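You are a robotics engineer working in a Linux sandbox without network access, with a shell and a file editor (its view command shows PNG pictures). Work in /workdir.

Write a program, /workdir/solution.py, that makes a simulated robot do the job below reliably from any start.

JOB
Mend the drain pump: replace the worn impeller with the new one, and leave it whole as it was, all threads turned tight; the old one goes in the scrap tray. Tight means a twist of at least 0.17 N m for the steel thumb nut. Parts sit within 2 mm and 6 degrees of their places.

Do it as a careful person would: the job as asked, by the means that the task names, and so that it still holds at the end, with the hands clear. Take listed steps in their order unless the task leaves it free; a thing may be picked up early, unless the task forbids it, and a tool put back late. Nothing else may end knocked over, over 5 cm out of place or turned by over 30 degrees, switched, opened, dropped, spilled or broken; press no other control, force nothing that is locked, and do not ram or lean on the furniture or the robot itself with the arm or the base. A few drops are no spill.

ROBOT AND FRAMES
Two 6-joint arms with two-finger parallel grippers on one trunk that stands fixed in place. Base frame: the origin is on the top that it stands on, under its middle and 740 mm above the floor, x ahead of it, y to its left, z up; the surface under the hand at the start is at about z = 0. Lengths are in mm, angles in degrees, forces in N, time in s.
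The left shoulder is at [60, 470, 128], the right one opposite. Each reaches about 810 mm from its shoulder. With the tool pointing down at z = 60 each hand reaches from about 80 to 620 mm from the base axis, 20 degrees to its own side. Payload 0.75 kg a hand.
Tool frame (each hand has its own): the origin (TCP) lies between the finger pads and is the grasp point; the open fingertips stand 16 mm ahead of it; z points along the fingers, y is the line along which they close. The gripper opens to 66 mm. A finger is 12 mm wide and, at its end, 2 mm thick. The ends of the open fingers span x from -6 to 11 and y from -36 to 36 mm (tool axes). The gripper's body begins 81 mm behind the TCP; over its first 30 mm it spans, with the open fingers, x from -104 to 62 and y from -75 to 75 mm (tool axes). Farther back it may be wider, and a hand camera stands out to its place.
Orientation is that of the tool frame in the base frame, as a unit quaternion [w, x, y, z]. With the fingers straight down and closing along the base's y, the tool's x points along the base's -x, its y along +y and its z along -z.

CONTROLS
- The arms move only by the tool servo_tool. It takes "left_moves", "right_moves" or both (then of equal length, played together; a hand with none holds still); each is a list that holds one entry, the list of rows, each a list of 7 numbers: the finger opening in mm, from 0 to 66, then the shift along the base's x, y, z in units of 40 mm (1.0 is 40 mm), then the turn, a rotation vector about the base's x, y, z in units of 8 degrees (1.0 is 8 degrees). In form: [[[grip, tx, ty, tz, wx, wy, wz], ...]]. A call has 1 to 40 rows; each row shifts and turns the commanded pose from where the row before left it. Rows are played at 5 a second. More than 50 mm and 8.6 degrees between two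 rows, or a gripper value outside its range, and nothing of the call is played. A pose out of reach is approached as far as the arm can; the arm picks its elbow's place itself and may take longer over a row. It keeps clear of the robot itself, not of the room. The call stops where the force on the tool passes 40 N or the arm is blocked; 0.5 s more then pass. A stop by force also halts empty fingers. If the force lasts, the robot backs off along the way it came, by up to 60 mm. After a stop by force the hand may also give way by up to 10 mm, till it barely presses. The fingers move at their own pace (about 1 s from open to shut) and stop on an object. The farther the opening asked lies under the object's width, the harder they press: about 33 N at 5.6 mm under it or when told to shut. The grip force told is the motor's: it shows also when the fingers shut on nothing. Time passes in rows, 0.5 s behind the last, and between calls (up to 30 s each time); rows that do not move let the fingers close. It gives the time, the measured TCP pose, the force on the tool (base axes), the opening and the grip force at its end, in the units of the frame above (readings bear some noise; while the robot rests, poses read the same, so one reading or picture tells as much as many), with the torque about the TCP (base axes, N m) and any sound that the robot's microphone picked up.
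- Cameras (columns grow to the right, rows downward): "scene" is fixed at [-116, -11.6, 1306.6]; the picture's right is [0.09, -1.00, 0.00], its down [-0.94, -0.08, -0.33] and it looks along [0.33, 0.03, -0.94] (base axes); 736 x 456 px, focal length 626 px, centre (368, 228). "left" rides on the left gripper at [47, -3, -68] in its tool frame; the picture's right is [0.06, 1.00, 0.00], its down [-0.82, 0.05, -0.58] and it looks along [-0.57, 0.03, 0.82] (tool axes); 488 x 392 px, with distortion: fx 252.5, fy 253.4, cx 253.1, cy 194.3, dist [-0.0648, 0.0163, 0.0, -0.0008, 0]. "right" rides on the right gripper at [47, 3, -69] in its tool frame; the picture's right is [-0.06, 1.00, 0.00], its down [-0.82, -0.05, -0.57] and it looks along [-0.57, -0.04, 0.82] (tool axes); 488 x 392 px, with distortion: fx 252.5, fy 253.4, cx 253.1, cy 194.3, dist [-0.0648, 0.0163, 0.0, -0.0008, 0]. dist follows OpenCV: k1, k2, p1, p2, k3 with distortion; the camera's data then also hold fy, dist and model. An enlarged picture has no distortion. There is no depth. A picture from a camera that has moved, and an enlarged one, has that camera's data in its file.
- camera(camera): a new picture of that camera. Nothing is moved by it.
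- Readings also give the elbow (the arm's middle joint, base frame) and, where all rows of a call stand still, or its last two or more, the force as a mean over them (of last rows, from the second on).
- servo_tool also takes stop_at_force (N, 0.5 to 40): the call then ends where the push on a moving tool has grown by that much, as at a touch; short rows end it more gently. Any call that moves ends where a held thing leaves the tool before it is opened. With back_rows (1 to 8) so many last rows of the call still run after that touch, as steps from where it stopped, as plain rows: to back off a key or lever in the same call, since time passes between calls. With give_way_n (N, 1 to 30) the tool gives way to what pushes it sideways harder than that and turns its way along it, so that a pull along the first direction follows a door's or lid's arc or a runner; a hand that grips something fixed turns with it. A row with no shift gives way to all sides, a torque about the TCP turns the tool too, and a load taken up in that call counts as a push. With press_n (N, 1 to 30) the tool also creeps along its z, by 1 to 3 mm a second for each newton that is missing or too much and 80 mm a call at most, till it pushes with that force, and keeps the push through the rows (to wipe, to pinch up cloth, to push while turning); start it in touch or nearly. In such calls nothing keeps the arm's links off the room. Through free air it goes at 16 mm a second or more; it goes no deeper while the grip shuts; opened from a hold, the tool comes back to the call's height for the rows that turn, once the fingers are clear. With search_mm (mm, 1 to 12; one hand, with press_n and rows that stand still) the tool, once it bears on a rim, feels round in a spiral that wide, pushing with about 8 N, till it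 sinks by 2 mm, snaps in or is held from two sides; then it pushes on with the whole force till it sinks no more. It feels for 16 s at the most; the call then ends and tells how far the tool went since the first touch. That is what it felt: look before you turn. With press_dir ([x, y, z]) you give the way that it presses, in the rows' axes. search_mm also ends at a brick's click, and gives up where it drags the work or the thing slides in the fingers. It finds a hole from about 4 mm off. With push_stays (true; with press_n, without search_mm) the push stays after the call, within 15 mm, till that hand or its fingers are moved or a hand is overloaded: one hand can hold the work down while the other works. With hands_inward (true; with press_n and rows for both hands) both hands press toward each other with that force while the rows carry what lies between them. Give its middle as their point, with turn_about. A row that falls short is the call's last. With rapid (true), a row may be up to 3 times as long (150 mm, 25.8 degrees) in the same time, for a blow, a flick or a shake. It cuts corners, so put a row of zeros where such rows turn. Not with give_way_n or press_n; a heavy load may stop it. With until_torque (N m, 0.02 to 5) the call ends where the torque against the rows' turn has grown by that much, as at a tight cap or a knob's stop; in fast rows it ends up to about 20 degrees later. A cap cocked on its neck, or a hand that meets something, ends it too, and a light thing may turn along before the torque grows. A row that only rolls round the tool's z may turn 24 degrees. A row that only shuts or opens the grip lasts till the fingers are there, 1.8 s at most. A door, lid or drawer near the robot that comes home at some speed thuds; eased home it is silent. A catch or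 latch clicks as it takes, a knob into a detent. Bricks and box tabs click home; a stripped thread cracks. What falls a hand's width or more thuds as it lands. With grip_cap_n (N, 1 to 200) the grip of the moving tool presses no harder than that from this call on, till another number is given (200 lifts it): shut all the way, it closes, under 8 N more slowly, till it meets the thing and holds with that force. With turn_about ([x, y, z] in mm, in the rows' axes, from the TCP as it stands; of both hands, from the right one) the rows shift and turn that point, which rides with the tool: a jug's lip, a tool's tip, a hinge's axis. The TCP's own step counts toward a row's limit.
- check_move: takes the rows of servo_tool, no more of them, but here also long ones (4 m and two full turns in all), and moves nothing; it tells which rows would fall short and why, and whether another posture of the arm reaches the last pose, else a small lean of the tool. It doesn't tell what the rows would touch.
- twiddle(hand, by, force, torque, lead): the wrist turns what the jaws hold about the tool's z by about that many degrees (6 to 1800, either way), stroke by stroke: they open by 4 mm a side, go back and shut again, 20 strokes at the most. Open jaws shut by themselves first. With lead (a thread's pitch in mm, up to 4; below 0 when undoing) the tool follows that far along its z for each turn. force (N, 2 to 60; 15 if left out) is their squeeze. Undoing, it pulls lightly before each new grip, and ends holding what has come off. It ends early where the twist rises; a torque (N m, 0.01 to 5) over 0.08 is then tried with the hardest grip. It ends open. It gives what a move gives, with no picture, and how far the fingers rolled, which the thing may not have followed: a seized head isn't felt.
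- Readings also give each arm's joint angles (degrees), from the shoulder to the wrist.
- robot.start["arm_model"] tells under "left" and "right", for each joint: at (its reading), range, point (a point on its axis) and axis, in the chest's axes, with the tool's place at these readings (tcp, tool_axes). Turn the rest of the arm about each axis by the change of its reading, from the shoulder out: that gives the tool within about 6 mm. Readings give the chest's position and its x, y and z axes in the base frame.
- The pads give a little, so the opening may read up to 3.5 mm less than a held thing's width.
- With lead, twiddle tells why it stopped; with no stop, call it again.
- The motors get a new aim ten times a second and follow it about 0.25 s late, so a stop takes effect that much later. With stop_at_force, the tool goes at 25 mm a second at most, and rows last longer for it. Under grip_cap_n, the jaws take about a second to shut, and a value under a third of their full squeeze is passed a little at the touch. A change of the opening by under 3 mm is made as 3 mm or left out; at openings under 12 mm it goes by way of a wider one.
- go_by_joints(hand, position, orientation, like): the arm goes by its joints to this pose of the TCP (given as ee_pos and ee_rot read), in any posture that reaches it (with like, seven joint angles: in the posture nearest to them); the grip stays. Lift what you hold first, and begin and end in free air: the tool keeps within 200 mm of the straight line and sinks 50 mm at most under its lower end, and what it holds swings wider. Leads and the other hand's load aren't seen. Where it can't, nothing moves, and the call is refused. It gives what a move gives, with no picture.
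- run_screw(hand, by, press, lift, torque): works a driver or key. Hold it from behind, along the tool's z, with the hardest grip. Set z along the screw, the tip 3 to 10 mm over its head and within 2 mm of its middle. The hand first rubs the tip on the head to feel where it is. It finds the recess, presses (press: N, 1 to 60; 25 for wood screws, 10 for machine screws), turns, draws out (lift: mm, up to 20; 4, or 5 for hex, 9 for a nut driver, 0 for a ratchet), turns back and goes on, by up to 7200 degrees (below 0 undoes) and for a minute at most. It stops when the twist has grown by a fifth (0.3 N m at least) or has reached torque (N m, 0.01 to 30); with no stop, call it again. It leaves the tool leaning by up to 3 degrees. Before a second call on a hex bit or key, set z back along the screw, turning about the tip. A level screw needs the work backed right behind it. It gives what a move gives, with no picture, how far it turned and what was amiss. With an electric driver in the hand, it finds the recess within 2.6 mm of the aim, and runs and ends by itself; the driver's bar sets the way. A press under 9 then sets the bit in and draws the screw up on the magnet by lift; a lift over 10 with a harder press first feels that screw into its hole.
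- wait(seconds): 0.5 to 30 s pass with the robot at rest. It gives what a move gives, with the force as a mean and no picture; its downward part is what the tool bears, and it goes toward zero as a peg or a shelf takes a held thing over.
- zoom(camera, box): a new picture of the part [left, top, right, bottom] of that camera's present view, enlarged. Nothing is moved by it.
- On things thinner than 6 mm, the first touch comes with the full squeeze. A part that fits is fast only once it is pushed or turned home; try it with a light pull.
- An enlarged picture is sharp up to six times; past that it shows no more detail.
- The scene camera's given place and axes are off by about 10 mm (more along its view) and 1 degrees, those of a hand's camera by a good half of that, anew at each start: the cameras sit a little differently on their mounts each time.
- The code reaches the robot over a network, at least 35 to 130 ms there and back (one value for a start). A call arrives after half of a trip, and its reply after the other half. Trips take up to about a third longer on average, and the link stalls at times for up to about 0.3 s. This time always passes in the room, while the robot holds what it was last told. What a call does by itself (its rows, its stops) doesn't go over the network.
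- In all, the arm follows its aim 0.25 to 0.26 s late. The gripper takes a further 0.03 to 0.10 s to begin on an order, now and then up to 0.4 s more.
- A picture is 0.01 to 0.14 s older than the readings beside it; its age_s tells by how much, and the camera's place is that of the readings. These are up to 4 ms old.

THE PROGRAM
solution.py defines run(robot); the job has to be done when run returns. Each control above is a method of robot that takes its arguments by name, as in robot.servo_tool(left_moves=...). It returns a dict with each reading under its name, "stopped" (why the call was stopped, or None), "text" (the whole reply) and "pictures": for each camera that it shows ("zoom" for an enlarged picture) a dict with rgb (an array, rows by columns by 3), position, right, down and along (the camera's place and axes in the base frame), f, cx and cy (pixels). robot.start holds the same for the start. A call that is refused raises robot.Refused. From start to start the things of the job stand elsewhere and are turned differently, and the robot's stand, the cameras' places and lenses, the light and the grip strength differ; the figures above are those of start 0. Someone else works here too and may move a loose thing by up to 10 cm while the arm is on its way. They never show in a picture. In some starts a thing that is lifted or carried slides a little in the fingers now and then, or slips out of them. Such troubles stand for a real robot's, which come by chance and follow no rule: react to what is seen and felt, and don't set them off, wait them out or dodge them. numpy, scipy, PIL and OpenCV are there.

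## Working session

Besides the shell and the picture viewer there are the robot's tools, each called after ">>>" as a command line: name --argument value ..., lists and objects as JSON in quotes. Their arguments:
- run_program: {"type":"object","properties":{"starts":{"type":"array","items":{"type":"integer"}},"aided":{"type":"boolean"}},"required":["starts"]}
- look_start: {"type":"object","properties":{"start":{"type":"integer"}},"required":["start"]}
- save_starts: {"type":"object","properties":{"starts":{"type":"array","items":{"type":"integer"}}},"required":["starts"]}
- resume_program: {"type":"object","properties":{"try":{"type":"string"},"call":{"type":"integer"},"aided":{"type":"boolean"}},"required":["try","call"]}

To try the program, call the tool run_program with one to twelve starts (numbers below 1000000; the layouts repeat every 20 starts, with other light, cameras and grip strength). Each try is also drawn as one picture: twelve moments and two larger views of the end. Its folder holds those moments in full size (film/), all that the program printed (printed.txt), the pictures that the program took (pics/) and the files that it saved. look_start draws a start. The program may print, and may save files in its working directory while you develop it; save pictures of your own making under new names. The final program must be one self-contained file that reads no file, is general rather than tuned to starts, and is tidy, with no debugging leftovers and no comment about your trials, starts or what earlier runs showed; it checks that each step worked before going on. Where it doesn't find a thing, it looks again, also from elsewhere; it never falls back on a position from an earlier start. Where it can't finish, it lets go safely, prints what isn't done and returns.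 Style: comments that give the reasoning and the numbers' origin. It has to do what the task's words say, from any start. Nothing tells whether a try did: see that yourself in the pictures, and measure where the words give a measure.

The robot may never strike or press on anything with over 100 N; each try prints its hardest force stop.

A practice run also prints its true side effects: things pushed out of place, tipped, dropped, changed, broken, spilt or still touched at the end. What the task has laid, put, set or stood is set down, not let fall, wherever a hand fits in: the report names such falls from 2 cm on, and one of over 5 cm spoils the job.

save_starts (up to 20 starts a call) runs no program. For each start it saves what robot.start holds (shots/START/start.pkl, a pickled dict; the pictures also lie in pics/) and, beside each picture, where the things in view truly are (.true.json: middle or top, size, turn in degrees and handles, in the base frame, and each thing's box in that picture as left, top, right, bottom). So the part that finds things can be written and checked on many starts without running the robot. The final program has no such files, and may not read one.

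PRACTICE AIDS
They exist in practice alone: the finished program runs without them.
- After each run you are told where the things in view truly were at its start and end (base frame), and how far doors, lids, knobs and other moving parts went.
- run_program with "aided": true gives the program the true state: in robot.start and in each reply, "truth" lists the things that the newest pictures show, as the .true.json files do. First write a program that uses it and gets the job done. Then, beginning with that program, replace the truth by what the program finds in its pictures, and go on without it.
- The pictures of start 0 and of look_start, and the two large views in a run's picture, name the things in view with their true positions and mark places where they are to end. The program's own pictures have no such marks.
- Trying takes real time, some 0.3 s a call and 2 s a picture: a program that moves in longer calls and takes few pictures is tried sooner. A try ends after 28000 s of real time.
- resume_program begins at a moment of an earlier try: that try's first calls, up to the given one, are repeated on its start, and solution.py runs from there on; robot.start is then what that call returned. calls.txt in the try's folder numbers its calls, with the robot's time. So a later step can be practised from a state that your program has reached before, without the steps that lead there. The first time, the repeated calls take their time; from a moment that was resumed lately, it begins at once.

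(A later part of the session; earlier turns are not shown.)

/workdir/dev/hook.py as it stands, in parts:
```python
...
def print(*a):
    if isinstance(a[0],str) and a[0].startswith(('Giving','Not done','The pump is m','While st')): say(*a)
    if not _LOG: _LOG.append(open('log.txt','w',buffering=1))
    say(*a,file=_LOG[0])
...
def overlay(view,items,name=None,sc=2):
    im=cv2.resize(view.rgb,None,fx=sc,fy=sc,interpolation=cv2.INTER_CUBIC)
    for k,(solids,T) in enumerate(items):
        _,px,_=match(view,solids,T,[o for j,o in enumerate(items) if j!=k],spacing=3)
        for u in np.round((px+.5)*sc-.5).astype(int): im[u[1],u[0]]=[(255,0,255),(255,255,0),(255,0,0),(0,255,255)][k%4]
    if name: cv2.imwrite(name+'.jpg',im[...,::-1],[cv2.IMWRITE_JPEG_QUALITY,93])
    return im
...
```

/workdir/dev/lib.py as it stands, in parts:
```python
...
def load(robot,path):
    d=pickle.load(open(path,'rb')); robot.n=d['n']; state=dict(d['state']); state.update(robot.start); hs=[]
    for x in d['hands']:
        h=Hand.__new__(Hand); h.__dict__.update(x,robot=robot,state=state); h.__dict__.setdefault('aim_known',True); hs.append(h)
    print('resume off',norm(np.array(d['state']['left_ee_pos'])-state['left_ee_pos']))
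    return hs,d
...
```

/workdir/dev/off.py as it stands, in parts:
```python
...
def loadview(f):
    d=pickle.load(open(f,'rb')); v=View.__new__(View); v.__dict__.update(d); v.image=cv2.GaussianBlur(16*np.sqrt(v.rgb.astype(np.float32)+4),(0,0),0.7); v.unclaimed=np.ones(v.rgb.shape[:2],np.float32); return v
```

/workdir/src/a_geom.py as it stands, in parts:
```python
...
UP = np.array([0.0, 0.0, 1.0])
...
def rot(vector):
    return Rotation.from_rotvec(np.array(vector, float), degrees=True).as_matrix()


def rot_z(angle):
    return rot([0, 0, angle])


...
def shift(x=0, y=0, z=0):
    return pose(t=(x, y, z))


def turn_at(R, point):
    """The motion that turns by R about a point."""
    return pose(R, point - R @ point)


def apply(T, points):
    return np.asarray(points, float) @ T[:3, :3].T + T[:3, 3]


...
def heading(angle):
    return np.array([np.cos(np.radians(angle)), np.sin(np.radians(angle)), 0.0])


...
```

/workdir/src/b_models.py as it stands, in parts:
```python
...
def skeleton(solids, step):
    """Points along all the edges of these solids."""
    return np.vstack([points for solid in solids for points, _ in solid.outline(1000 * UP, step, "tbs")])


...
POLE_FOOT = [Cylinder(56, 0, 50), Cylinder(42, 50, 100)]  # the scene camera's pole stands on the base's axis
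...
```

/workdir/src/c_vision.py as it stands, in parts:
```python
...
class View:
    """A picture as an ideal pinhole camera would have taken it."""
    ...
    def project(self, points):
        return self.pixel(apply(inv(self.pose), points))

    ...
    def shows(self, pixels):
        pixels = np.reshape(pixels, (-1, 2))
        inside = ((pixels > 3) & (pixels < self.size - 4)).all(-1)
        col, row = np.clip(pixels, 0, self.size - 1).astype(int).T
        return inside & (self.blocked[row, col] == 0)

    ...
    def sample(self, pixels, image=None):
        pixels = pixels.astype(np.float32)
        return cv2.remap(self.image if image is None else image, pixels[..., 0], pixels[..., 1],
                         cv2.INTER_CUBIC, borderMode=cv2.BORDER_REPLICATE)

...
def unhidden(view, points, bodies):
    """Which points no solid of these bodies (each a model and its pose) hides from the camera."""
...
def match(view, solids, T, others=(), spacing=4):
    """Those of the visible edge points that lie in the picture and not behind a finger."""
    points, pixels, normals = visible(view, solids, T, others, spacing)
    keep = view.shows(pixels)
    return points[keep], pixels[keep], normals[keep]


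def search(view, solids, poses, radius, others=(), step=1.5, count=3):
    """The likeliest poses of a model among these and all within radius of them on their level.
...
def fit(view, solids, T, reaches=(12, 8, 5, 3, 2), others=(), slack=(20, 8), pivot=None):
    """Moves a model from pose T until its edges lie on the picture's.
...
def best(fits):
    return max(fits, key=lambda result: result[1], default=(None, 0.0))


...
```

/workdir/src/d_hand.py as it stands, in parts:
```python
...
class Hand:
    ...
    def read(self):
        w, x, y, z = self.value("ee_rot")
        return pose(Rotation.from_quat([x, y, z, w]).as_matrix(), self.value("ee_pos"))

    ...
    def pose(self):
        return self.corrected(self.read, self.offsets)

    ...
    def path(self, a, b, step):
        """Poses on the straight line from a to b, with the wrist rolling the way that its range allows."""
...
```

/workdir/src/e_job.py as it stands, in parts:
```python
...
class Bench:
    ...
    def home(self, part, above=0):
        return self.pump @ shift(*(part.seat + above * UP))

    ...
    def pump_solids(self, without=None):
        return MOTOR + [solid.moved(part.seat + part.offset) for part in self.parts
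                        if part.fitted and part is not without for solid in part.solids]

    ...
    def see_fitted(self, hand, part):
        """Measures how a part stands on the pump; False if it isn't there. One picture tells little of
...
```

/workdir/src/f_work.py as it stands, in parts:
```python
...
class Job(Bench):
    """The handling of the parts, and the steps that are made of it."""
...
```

View /tmp/m.png

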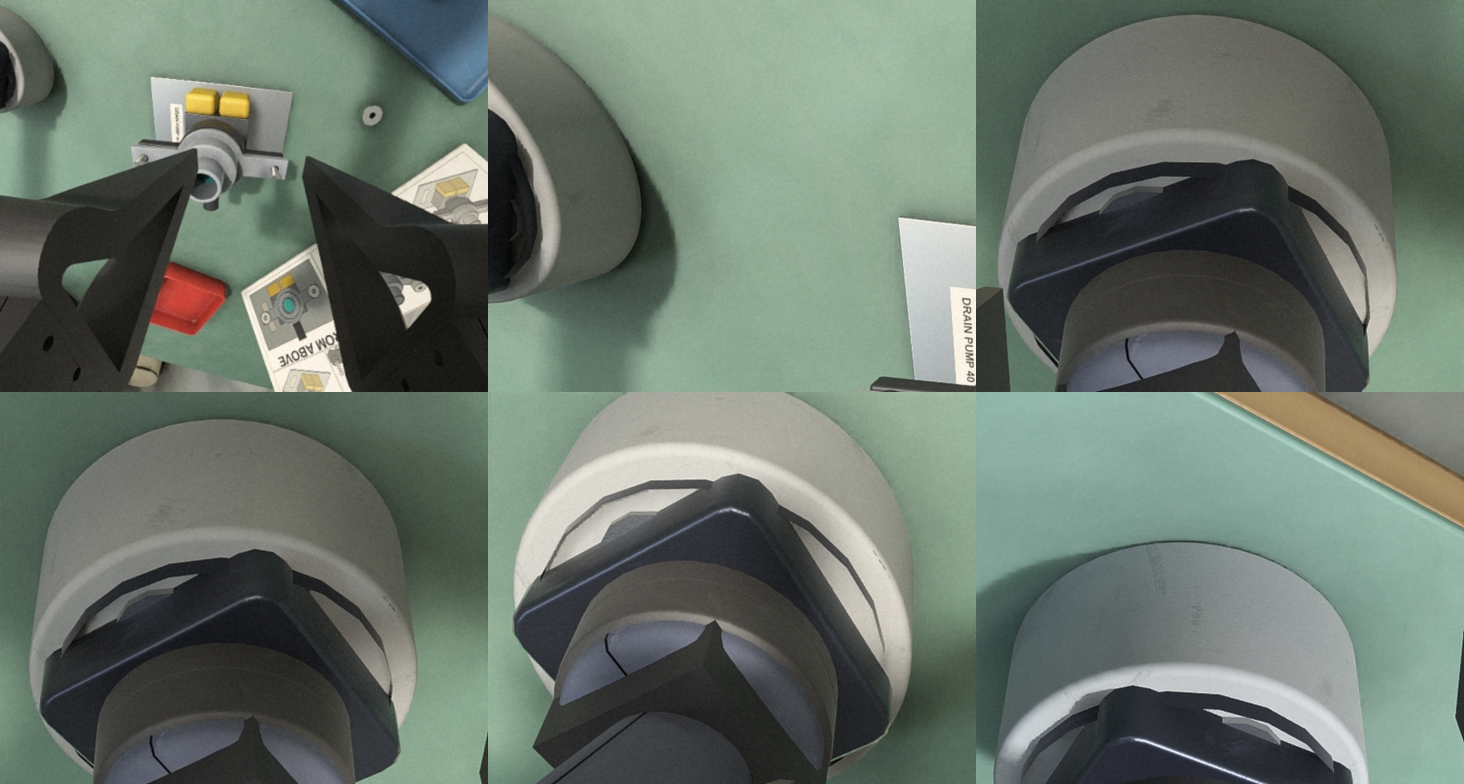

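```bash
cd /workdir && cat > solution.py <<'EOF'
def run(robot):
    print(robot.start["text"][:900])
    print([(t["name"], t.get("centre")) for t in robot.start.get("truth") or [] if "nut" in t["name"]])
EOF
python3 - <<'EOF'
import glob,json,os,numpy as np,cv2
d='runs/048_start235'
C=[l.split() for l in open(d+'/calls.txt') if l[0].isdigit()]
pics=sorted(glob.glob(d+'/pics/*.json'),key=lambda f:int(os.path.basename(f).split('_')[0]))
pics=[p for p in pics if not os.path.basename(p).startswith('000') and 'true' not in p]
calls=[int(c[0]) for c in C if c[3] in('zoom','camera')]
P=dict(zip(calls,pics))
cams=[int(c[0]) for c in C if c[3]=='camera']; print(cams)
sel=[]
for i,n in enumerate(cams):
    if n>700 and n-cams[i-1]>12:
        prev=[c for c in calls if c<n]
        sel.append(prev[-2]); 
print(sel)
ims=[]
for n in sel[-6:]:
    j=json.load(open(P[n])); print(n,j['position'],j['along']); ims.append(cv2.resize(cv2.imread(P[n][:-4]+'png'),(488,392)))
while len(ims)<6: ims.append(ims[0]*0)
cv2.imwrite('/tmp/m.png',np.vstack([np.hstack(ims[:3]),np.hstack(ims[3:])]))
EOF
```

```text
[14, 36, 38, 40, 42, 44, 75, 77, 79, 81, 363, 382, 384, 386, 388, 393, 678, 680, 682, 684, 688, 835, 837, 839, 841, 899, 901, 903, 905, 1044, 1046, 1048, 1050, 1080, 1082, 1084, 1086, 1133]
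[828, 892, 1037, 1073, 1106]
828 [343.0, -118.2, 188.1] [0.4079, 0.3847, -0.828]
892 [345.8, -117.7, 183.0] [0.4124, 0.3936, -0.8216]
1037 [348.5, -118.4, 184.5] [0.4168, 0.3861, -0.823]
1073 [345.7, -119.1, 184.6] [0.4115, 0.3974, -0.8202]
1106 [344.3, -119.5, 186.1] [0.4101, 0.4049, -0.8172]
```

>>> resume_program --try "048_start212" --call 235 --aided true

```text
start 212: the program ran to its end; ended at 362 s after 0 calls; force stops 0; side effects: drain nut on the floor; picture: runs/049_start212/film.png
truly, at the start (base frame, mm): pump motor middle [244.0, 44.0, 56.0], turned -156.0 degrees; new impeller middle [347.0, 300.0, 18.0], turned -89.0 degrees; pump cover middle [243.0, 47.0, 113.0], turned -156.0 degrees; steel thumb nut middle [298.0, 71.0, 103.0], turned -156.0 degrees; steel thumb nut middle [188.0, 23.0, 103.0], turned -156.0 degrees; scrap tray top [330.0, -272.0, 4.0], turned -89.0 degrees; scrap tray middle [330.0, -272.0, 18.0], turned -89.0 degrees; pump leaflet middle [562.0, -23.0, 133.0], turned -104.0 degrees; pump parts tray middle [336.0, 360.0, 8.0], turned -89.0 degrees
truly, at the end (base frame, mm): pump motor middle [244.0, 45.0, 56.0], turned -155.0 degrees; new impeller middle [347.0, 300.0, 18.0], turned -89.0 degrees; pump cover middle [243.0, 49.0, 113.0], turned -154.0 degrees; steel thumb nut middle [381.0, 162.0, 9.0], turned 19.0 degrees; scrap tray top [330.0, -272.0, 4.0], turned -89.0 degrees; pump leaflet middle [562.0, -23.0, 133.0], turned -104.0 degrees; scrap tray middle [330.0, -272.0, 18.0], turned -89.0 degrees; pump parts tray middle [336.0, 360.0, 8.0], turned -89.0 degrees
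clock: 362.1
left_ee_pos: [282.4, 56.6, 195.1]
left_ee_rot: [-0.022, 0.662, 0.749, -0.024]
left_ft_force: [-0.4, 0.8, -0.8]
left_ft_torque: [0.03, -0.02, 0.06]
left_finger_gap: 0.0
left_gripper_force: 26.0
left_joint angles: [60.3, 23.7, 0.0, 63.3, 3.4, 94.6, -22.5]
left_elbow: [146.8, 318.0, 378.9]
right_ee_pos: [303.4, -411.9, 344.8]
right_ee_rot: [0.12, -0.143, 0.982, -0.01]
right_ft_force: [-0.9, -0.2, 0.2]
right_ft_torque: [0.0, 0.01, -0.03]
right_finger_gap: 58.1
right_gripper_force: 0.0
right_joint angles: [15.8, -25.2, 0.0, 92.9, -3.0, 98.9, -1.6]
right_elbow: [-10.8, -490.1, 424.9]
left joints allow a turn about the tool's z of: [150.0, -190.0]
chest position: [-0.1, -0.0, 127.8]
chest axes: [[1.0, 0.0, 0.0], [0.0, 1.0, 0.0], [0.0, 0.0, 1.0]]
heard: thud
stopped in row 6 (left hand): the held thing left the tool; the commanded pose is now the measured one
[('steel thumb nut', [381.0, 162.0, 9.0]), ('steel thumb nut', [-133.0, -298.0, -108.0])]
```

```bash
cd /workdir && cp old/final2.py solution.py && md5sum solution.py
```

```text
081b70eaba19442a99b0ec5083ff0c40  solution.py
```

View /tmp/m.png

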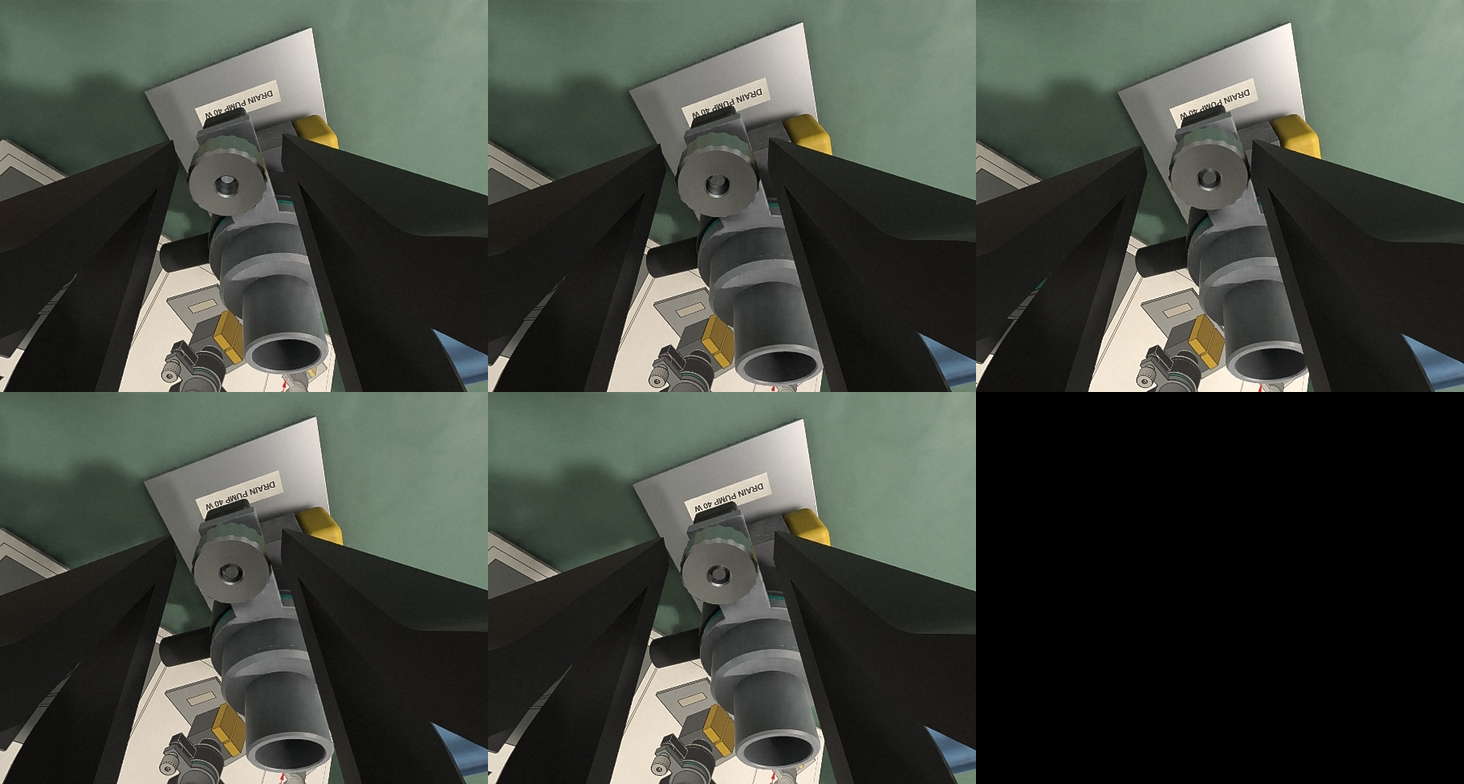

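```bash
cd /workdir
sed -n 1,135p src/c_vision.py; cat dev/off.py | head -30; cat runs/0[34]*/log.txt 2>/dev/null | grep " fitted thumb" | awk '{print int($6*20)/20}' | sort -n | uniq -c | tr '\n' ';'; grep -n "^FOUND\|^GREY\|GREY.*=" src/*
```

```text
# ---------------------------------------------------------------- pictures and edge fitting

class View:
    """A picture as an ideal pinhole camera would have taken it."""

    def __init__(self, picture):
        rgb = np.ascontiguousarray(picture["rgb"])
        self.f = picture["f"]
        self.centre = np.array([picture["cx"], picture["cy"]]) - 0.5  # pixel 0 spans 0 to 1
        if "dist" in picture:
            K = np.array([[self.f, 0, self.centre[0]], [0, self.f, self.centre[1]], [0, 0, 1]])
            real = K.copy()
            real[1, 1] = picture["fy"]
            rgb = cv2.undistort(rgb, real, np.array(picture["dist"], float), None, K)
        self.rgb = rgb
        self.size = np.array(rgb.shape[1::-1])
        axes = np.array([picture["right"], picture["down"], picture["along"]]).T
        self.given = pose(Rotation.from_matrix(axes).as_matrix(), picture["position"])
        self.pose = self.given  # a hand replaces this by its calibrated pose
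        self.read = self.gap = None  # and notes its readings
        self.blocked = np.zeros(rgb.shape[:2], np.uint8)  # pixels that the fingers cover
        self.unclaimed = np.ones(rgb.shape[:2], np.float32)  # 0 on edges that belong to known things
        # The square root evens out the contrast of edges in light and in shadow.
        self.image = cv2.GaussianBlur(16 * np.sqrt(rgb.astype(np.float32) + 4), (0, 0), 0.7)

    def pixel(self, seen):
        """Pixels of points given in the camera's frame."""
        return self.centre + self.f * seen[..., :2] / np.maximum(seen[..., 2:], 1e-3)

    def project(self, points):
        return self.pixel(apply(inv(self.pose), points))

    def ray(self, pixel):
        return self.pose[:3, :3] @ np.r_[(np.asarray(pixel) - self.centre) / self.f, 1]

    def on_plane(self, pixel, z):
        ray = self.ray(pixel)
        return self.pose[:3, 3] + ray * (z - self.pose[2, 3]) / min(ray[2], -1e-3)

    def shows(self, pixels):
        pixels = np.reshape(pixels, (-1, 2))
        inside = ((pixels > 3) & (pixels < self.size - 4)).all(-1)
        col, row = np.clip(pixels, 0, self.size - 1).astype(int).T
        return inside & (self.blocked[row, col] == 0)

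    def covers(self, mask, points):
        """Which of these points the picture shows inside a mask."""
        pixels = self.project(np.reshape(points, (-1, 3)))
        col, row = np.clip(np.round(pixels), 0, self.size - 1).astype(int).T
        return self.shows(pixels) & mask[row, col]

    def sample(self, pixels, image=None):
        pixels = pixels.astype(np.float32)
        return cv2.remap(self.image if image is None else image, pixels[..., 0], pixels[..., 1],
                         cv2.INTER_CUBIC, borderMode=cv2.BORDER_REPLICATE)

    def edges_across(self, pixels, normals, reach, count=3):
        """Offsets and strengths of the strongest edges along each normal."""
        s = np.arange(-reach - 1.5, reach + 1.75, 0.5)
        along = normals[:, ::-1] * [1, -1]
        line = pixels[:, None] + s[None, :, None] * normals[:, None]
        profile = sum(self.sample(line + k * along[:, None]) for k in (-1.5, 0, 1.5)) / 3
        slope = norm(profile[:, 2:] - profile[:, :-2], axis=2)
        a, b, c = slope[:, :-2], slope[:, 1:-1], slope[:, 2:]
        peaks = np.where((b > a) & (b >= c) & (b > 3), b, 0)  # below 3 it is the camera's grain
        peaks *= self.sample(line[:, 2:-2], self.unclaimed) > 0.5
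        offsets = s[2:-2] + 0.25 * (a - c) / np.minimum(a - 2 * b + c, -1e-6)
        best = np.argsort(-peaks, 1)[:, :count]
        return np.take_along_axis(offsets, best, 1), np.take_along_axis(peaks, best, 1)


def zoom_box(pixels, size, margin=12):
    """A box of the picture's shape round these pixels, enlarging it five times at the most."""
    pixels = np.clip(pixels, 0, size)
    lo, hi = pixels.min(0) - margin, pixels.max(0) + margin
    half = size / 2 * np.clip(((hi - lo) / size).max(), 1 / 5, 0.92)
    middle = np.clip((lo + hi) / 2, half, size - half)
    return np.round(np.r_[middle - half, middle + half]).astype(int).tolist()


def unhidden(view, points, bodies):
    """Which points no solid of these bodies (each a model and its pose) hides from the camera."""
    keep = apply(inv(view.pose), points)[:, 2] > 20
    for solids, T in bodies:
        local, eye = apply(inv(T), points), apply(inv(T), view.pose[:3, 3])
        for solid in solids:
            keep &= ~solid.hides(local, eye)
    return keep


def visible(view, solids, T, others=(), spacing=4):
    """The edge points of a model at pose T that no solid hides, with their pixels and normals."""
    to_camera = inv(view.pose) @ T
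    eye = inv(to_camera)[:3, 3]
    depth = norm(apply(to_camera, solids[0].middle))
    points, tangents = map(np.vstack, zip(*(e for s in solids
                                            for e in s.outline(eye, spacing * depth / view.f, s.edges))))
    keep = unhidden(view, apply(T, points), [(solids, T), *others])
    points, tangents = points[keep], tangents[keep]
    pixels = view.pixel(apply(to_camera, points))
    along = unit(view.pixel(apply(to_camera, points + 0.01 * tangents)) - pixels)
    return points, pixels, along[:, ::-1] * [-1, 1]


def match(view, solids, T, others=(), spacing=4):
    """Those of the visible edge points that lie in the picture and not behind a finger."""
    points, pixels, normals = visible(view, solids, T, others, spacing)
    keep = view.shows(pixels)
    return points[keep], pixels[keep], normals[keep]


def search(view, solids, poses, radius, others=(), step=1.5, count=3):
    """The likeliest poses of a model among these and all within radius of them on their level.

    A pose scores by how much stronger the picture's slope is across its edges than along them, so that
    print and clutter average out.
    """
    if not poses:
        return []
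    scale = view.f * step / norm(poses[0][:3, 3] - view.pose[:3, 3])  # pixels per step
    smooth = cv2.GaussianBlur(view.image, (0, 0), max(0.5, 0.5 * scale))
    dx, dy = (cv2.Sobel(smooth, cv2.CV_32F, 1 - k, k) * max(1, scale / 2) / 4 for k in (0, 1))
    tensor = np.dstack([(dx * dx).sum(2), (dx * dy).sum(2), (dy * dy).sum(2)]) * view.unclaimed[..., None]
    span = np.arange(-(radius // step), radius // step + 1) * step
    grid = np.array([(x, y, 0) for x in span for y in span if np.hypot(x, y) <= radius])
    found = []
    for T in poses:
        points, _, normals = visible(view, solids, T, others, 2 * max(scale, 1))
        if len(points) < 12:
            continue
        pick = slice(None, None, len(points) // 100 + 1)
        pixels = view.project(apply(T, points[pick]) + grid[:, None])
        shown = view.shows(pixels).reshape(len(grid), -1)
        col, row = np.moveaxis(np.clip(np.round(pixels), 0, view.size - 1).astype(int), 2, 0)
        xx, xy, yy = np.moveaxis(tensor[row, col], 2, 0)
import sys,glob
exec(''.join(open(f).read() for f in sorted(glob.glob('/workdir/src/[a-f]_*.py'))+['/workdir/dev/hook.py']))
print=say
def loadview(f):
    d=pickle.load(open(f,'rb')); v=View.__new__(View); v.__dict__.update(d); v.image=cv2.GaussianBlur(16*np.sqrt(v.rgb.astype(np.float32)+4),(0,0),0.7); v.unclaimed=np.ones(v.rgb.shape[:2],np.float32); return v
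      1 0;     10 0.15;     15 0.2;     14 0.25;     16 0.3;      9 0.35;      7 0.4;      9 0.45;      2 0.5;      2 0.55;      1 0.7;      4 0.75;     66 0.8;    730 0.85;   1476 0.9;    698 0.95;      2 1;src/e_job.py:5:FOUND = 0.58  # a right fit finds 0.6 to 0.95 of a model's edges, a wrong one about 0.4
src/e_job.py:9:GREY, BROWN, TEAL = ((0.8, 1.7), (0.78, 1.8)), ((0.5, 1.0), (0.3, 0.8)), ((1.45, 4), (1.35, 4))
src/e_job.py:97:        self.nuts = [Part("thumb nut", NUT, GREY, radius=12, seat=np.array([x, 0, 95.3]), play=0.4, entry=16.1,
src/e_job.py:99:        self.cover = Part("cover", COVER, GREY, radius=31, seat=89.2 * UP, play=0.6, entry=22.2, ears=41,
```

```bash
cd /workdir && cat > dev/t20.py <<'EOF'
exec(open('/workdir/dev/off.py').read())
import json
d='/workdir/runs/048_start235'
C=[l.split() for l in open(d+'/calls.txt') if l[0].isdigit()]
pics=sorted(glob.glob(d+'/pics/*.json'),key=lambda f:int(os.path.basename(f).split('_')[0]))
pics=[p for p in pics if not os.path.basename(p).startswith('000') and 'true' not in p]
P=dict(zip([int(c[0]) for c in C if c[3] in('zoom','camera')],pics))
class R: start=pickle.load(open('/workdir/shots/15/start.pkl','rb'))
job=Job(R); ims=[]
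ns=[n for n in P if 800<n<=828][-3:]+[892,1037,1073,1106]
for n in ns:
    j=json.load(open(P[n])); j['rgb']=cv2.imread(P[n][:-4]+'png')[...,::-1]; v=View(j)
    dark=(cv2.GaussianBlur(v.rgb.max(2),(0,0),2)<42).astype(np.uint8); v.blocked=cv2.dilate(cv2.morphologyEx(dark,cv2.MORPH_OPEN,np.ones((15,15))),np.ones((9,9)))
    nut=job.nuts[1]; solids=job.pump_solids(nut)
    T0=pose(rot_z(-115),(402,-32,0))
    T,s=best(fit(v,solids,T,(14,10,8,6,4,3,2),(),(20,8),90*UP) for T in search(v,solids,[shift(z=z)@T0@pose(rot_z(y)) for y in(-6,-3,0,3,6) for z in (-8,-4,0,4,8)],20,step=1.5,count=6))
    job.pump=T; others=[(solids,T)]
    res=[]
    for z in np.arange(0,nut.entry+2,2.5):
        Tn,sc=fit(v,nut.solids,job.home(nut,z),(4,3,2),others,(.4,.4,3,.8,.8,1)); res.append((sc,z,Tn))
    sc,z,Tn=max(res,key=lambda r:r[0])
    inside = apply(Tn, np.vstack([0.3 * solid.middle + 0.7 * skeleton([solid], 4) for solid in nut.solids]))
    px=v.project(inside[unhidden(v,inside,others)]); col,row=px[v.shows(px)].astype(int).T; rgb=v.rgb[row,col]+3.
    print(n,'pump %.2f'%s,'nut %.2f'%sc,(inv(job.home(nut))@Tn)[:3,3],'colour',np.median(rgb[:,1]/rgb[:,0]).round(2),np.median(rgb[:,2]/rgb[:,0]).round(2),np.median(rgb,0))
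    ims.append(overlay(v,[(nut.solids,Tn),*others],None,1))
cv2.imwrite('/tmp/m.png',np.hstack(ims[2:5])[...,::-1])
EOF
python3 dev/t20.py
```

```text
807 pump 0.74 nut 0.94 [0.68 0.62 5.42] colour 0.98 0.91 [98. 97. 89.]
817 pump 0.76 nut 0.93 [0.68 0.66 4.33] colour 0.99 0.91 [90. 90. 83.]
828 pump 0.77 nut 0.93 [0.69 0.82 3.39] colour 0.99 0.91 [94. 92. 85.]
892 pump 0.75 nut 0.94 [0.76 0.49 1.72] colour 0.99 0.91 [87. 86. 79.]
1037 pump 0.76 nut 0.93 [ 0.67  0.32 -0.54] colour 0.98 0.91 [92.  89.5 83. ]
1073 pump 0.78 nut 0.91 [ 0.64  0.69 -0.71] colour 0.99 0.91 [87. 87. 79.]
1106 pump 0.79 nut 0.89 [ 0.64  0.48 -0.75] colour 0.98 0.91 [97. 95. 88.]
```

```bash
cd /workdir && sed -n '/^def fit/,/^def /p' src/c_vision.py | head -60; cat >> dev/t20.py <<'EOF'
rng=np.random.default_rng(0)
note=lambda *a,**k: LOG.append(a)
for n in ns[2:]:
    j=json.load(open(P[n])); j['rgb']=cv2.imread(P[n][:-4]+'png')[...,::-1]; v=View(j)
    dark=(cv2.GaussianBlur(v.rgb.max(2),(0,0),2)<42).astype(np.uint8); v.blocked=cv2.dilate(cv2.morphologyEx(dark,cv2.MORPH_OPEN,np.ones((15,15))),np.ones((9,9)))
    T,s=best(fit(v,solids,T,(14,10,8,6,4,3,2),(),(20,8),90*UP) for T in search(v,solids,[shift(z=z)@T0@pose(rot_z(y)) for y in(-6,-3,0,3,6) for z in (-8,-4,0,4,8)],20,step=1.5,count=6))
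    h=job.right; h.look=lambda *a,**k: v; out=[]
    for k in range(8):
        LOG=[]; job.pump=shift(*(rng.normal(0,1,3)*[2,2,1]))@turn_at(rot(rng.normal(0,1,3)*[.5,.5,2]),apply(T,90*UP))@T
        ok=job.see_fitted(h,nut); e=apply(inv(T)@job.pump,nut.seat)-nut.seat
        out.append('%s p%.2f n%.2f e%.1f'%('ok' if ok else 'NO',LOG[0][1],LOG[1][2],norm(e[:2])))
    print(n,' | '.join(out))
EOF
python3 dev/t20.py | tail -5
```

```text
def fit(view, solids, T, reaches=(12, 8, 5, 3, 2), others=(), slack=(20, 8), pivot=None):
    """Moves a model from pose T until its edges lie on the picture's.

    slack is how far (mm, degrees; a pair, or six values in the base's axes) the true pose may lie
    from T. Returns the pose and the share of the model's visible edges that were found.
    """
    pivot = solids[0].middle if pivot is None else np.asarray(pivot, float)
    stiffness = 1 / np.repeat(slack, 6 // len(slack)).astype(float) ** 2
    start, to_camera = T, inv(view.pose)
    for reach in reaches:
        points, pixels, normals = match(view, solids, T, others)
        if len(points) < 12:
            return T, 0.0
        offsets, strength = view.edges_across(pixels, normals, reach)
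        for k in range(6):
            width = max(0.6, 0.5 * reach * 0.8 ** k)
            world, centre = apply(T, points), apply(T, pivot)
            seen = apply(to_camera, world)
            miss = offsets - ((view.pixel(seen) - pixels) * normals).sum(1)[:, None]
            # Each point is drawn to its candidate edges by their strength and nearness.
            pull = strength / (strength + 8) * np.exp(-0.5 * (miss / width) ** 2)
            total = pull.sum(1)
            # Neighbouring points err alike, so about eight of them count as one measurement.
            weight = total / (total + 0.3) / (8 * width ** 2)
            grad = np.c_[normals, -(normals * seen[:, :2]).sum(1) / seen[:, 2]] * view.f / seen[:, 2:]
            grad = grad @ to_camera[:3, :3]
            J = np.c_[grad, np.radians(np.cross(world - centre, grad))]
            drift = np.r_[centre - apply(start, pivot), rotvec(T[:3, :3] @ start[:3, :3].T)]
            step = np.linalg.solve(J.T @ (J * weight[:, None]) + np.diag(stiffness),
                                   J.T @ (weight * (pull * miss).sum(1) / (total + 1e-9)) - stiffness * drift)
            T = shift(*step[:3]) @ turn_at(rot(step[3:]), centre) @ T
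    return T, float(((np.abs(miss) < 1.2) & (strength > 0)).any(1).mean())


def claim(view, bodies):
828 ok p0.85 n0.93 e0.2 | ok p0.87 n0.92 e0.2 | ok p0.78 n0.92 e0.5 | ok p0.84 n0.93 e0.3 | ok p0.88 n0.95 e0.2 | ok p0.84 n0.92 e0.4 | ok p0.85 n0.93 e0.3 | ok p0.85 n0.92 e0.4
892 ok p0.84 n0.92 e0.5 | ok p0.81 n0.92 e0.3 | ok p0.85 n0.93 e0.3 | ok p0.84 n0.90 e0.6 | NO p0.86 n0.71 e0.7 | ok p0.80 n0.92 e0.3 | ok p0.84 n0.93 e0.2 | ok p0.84 n0.93 e0.3
1037 ok p0.85 n0.93 e0.1 | ok p0.85 n0.93 e0.1 | ok p0.81 n0.94 e0.2 | ok p0.84 n0.93 e0.1 | ok p0.82 n0.93 e0.1 | ok p0.82 n0.93 e0.1 | ok p0.83 n0.94 e0.1 | ok p0.81 n0.94 e0.2
1073 ok p0.85 n0.94 e0.3 | ok p0.81 n0.92 e0.4 | ok p0.87 n0.72 e0.3 | ok p0.83 n0.91 e0.4 | ok p0.84 n0.92 e0.4 | ok p0.85 n0.92 e0.4 | ok p0.85 n0.93 e0.3 | ok p0.81 n0.93 e0.3
1106 ok p0.87 n0.89 e0.1 | ok p0.86 n0.89 e0.1 | ok p0.88 n0.90 e0.2 | ok p0.84 n0.89 e0.1 | ok p0.83 n0.89 e0.3 | ok p0.86 n0.89 e0.2 | ok p0.88 n0.90 e0.1 | ok p0.81 n0.89 e0.1
```

```bash
cd /workdir && cat > dev/t21.py <<'EOF'
exec(open('/workdir/dev/off.py').read())
import re,random
from multiprocessing import Pool
class R: start=pickle.load(open('/workdir/shots/15/start.pkl','rb'))
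job=Job(R)
cases=[]
for lg in glob.glob('/workdir/runs/03[7-9]_*/log.txt')+glob.glob('/workdir/runs/04*/log.txt'):
    for l in open(lg):
        m=re.match(r'(\d+) \d+ fitted thumb nut (\S+)',l)
        if m:
            f=lg[:-7]+'v/%04d_fitted.pkl'%int(m.group(1))
            if os.path.exists(f): cases.append((f,float(m.group(2))))
absent=[c for c in cases if c[1]<0.7]; random.seed(1); present=random.sample([c for c in cases if c[1]>0.8],120)
def one(c):
    f,s0=c; v=loadview(f); Tn,Tp=v.poses[:2]; nut=min(job.nuts,key=lambda n:norm((apply(Tp,n.seat)-Tn[:3,3])[:2]))
    rng=np.random.default_rng(len(f)+int(s0*100)); z0=(apply(inv(Tp),Tn[:3,3])-nut.seat)[2]
    job.pump=shift(*(1.1*heading(rng.uniform(0,360))*(s0>0.7)))@Tp; others=[(job.pump_solids(nut),job.pump)]
    out=[s0]
    for side,reach in((.4,(4,3,2)),(.4,(8,6,4,3,2)),(.8,(8,6,4,3,2)),(1.2,(8,6,4,3,2))):
        T,s=best(fit(v,nut.solids,job.home(nut,z),reach,others,(side,side,3,.8,.8,1)) for z in np.arange(0,nut.entry+2,2.5))
        out+=[s,(inv(job.home(nut))@T)[2,3]-z0]
    return out
with Pool(4) as p:
    A=np.array(p.map(one,absent)); B=np.array(p.map(one,present))
print(len(A),'absent top',np.sort(A[:,1::2],0)[-4:].T)
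print('present <.72',(B[:,1::2]<.72).mean(0),'<.8',(B[:,1::2]<.8).mean(0),'dz p50,90,100',np.percentile(np.abs(B[:,2::2]),[50,90,100],axis=0).T)
m=B[:,1]<.8; print(m.sum(),np.percentile(np.abs(B[m][:,2::2]),[50,90,100],axis=0).T)
EOF
OMP_NUM_THREADS=1 OPENBLAS_NUM_THREADS=1 timeout 550 python3 dev/t21.py
```

```text
32 absent top [[0.46 0.46 0.47 0.49]
 [0.47 0.48 0.48 0.49]
 [0.5  0.51 0.51 0.52]
 [0.53 0.54 0.56 0.57]]
present <.72 [0.02 0.   0.   0.  ] <.8 [0.03 0.   0.   0.  ] dz p50,90,100 [[0.41 0.81 1.64]
 [0.38 0.8  1.17]
 [0.15 0.45 1.15]
 [0.12 0.34 1.12]]
4 [[0.95 1.55 1.64]
 [0.28 0.49 0.52]
 [0.02 0.32 0.44]
 [0.18 0.4  0.48]]
```

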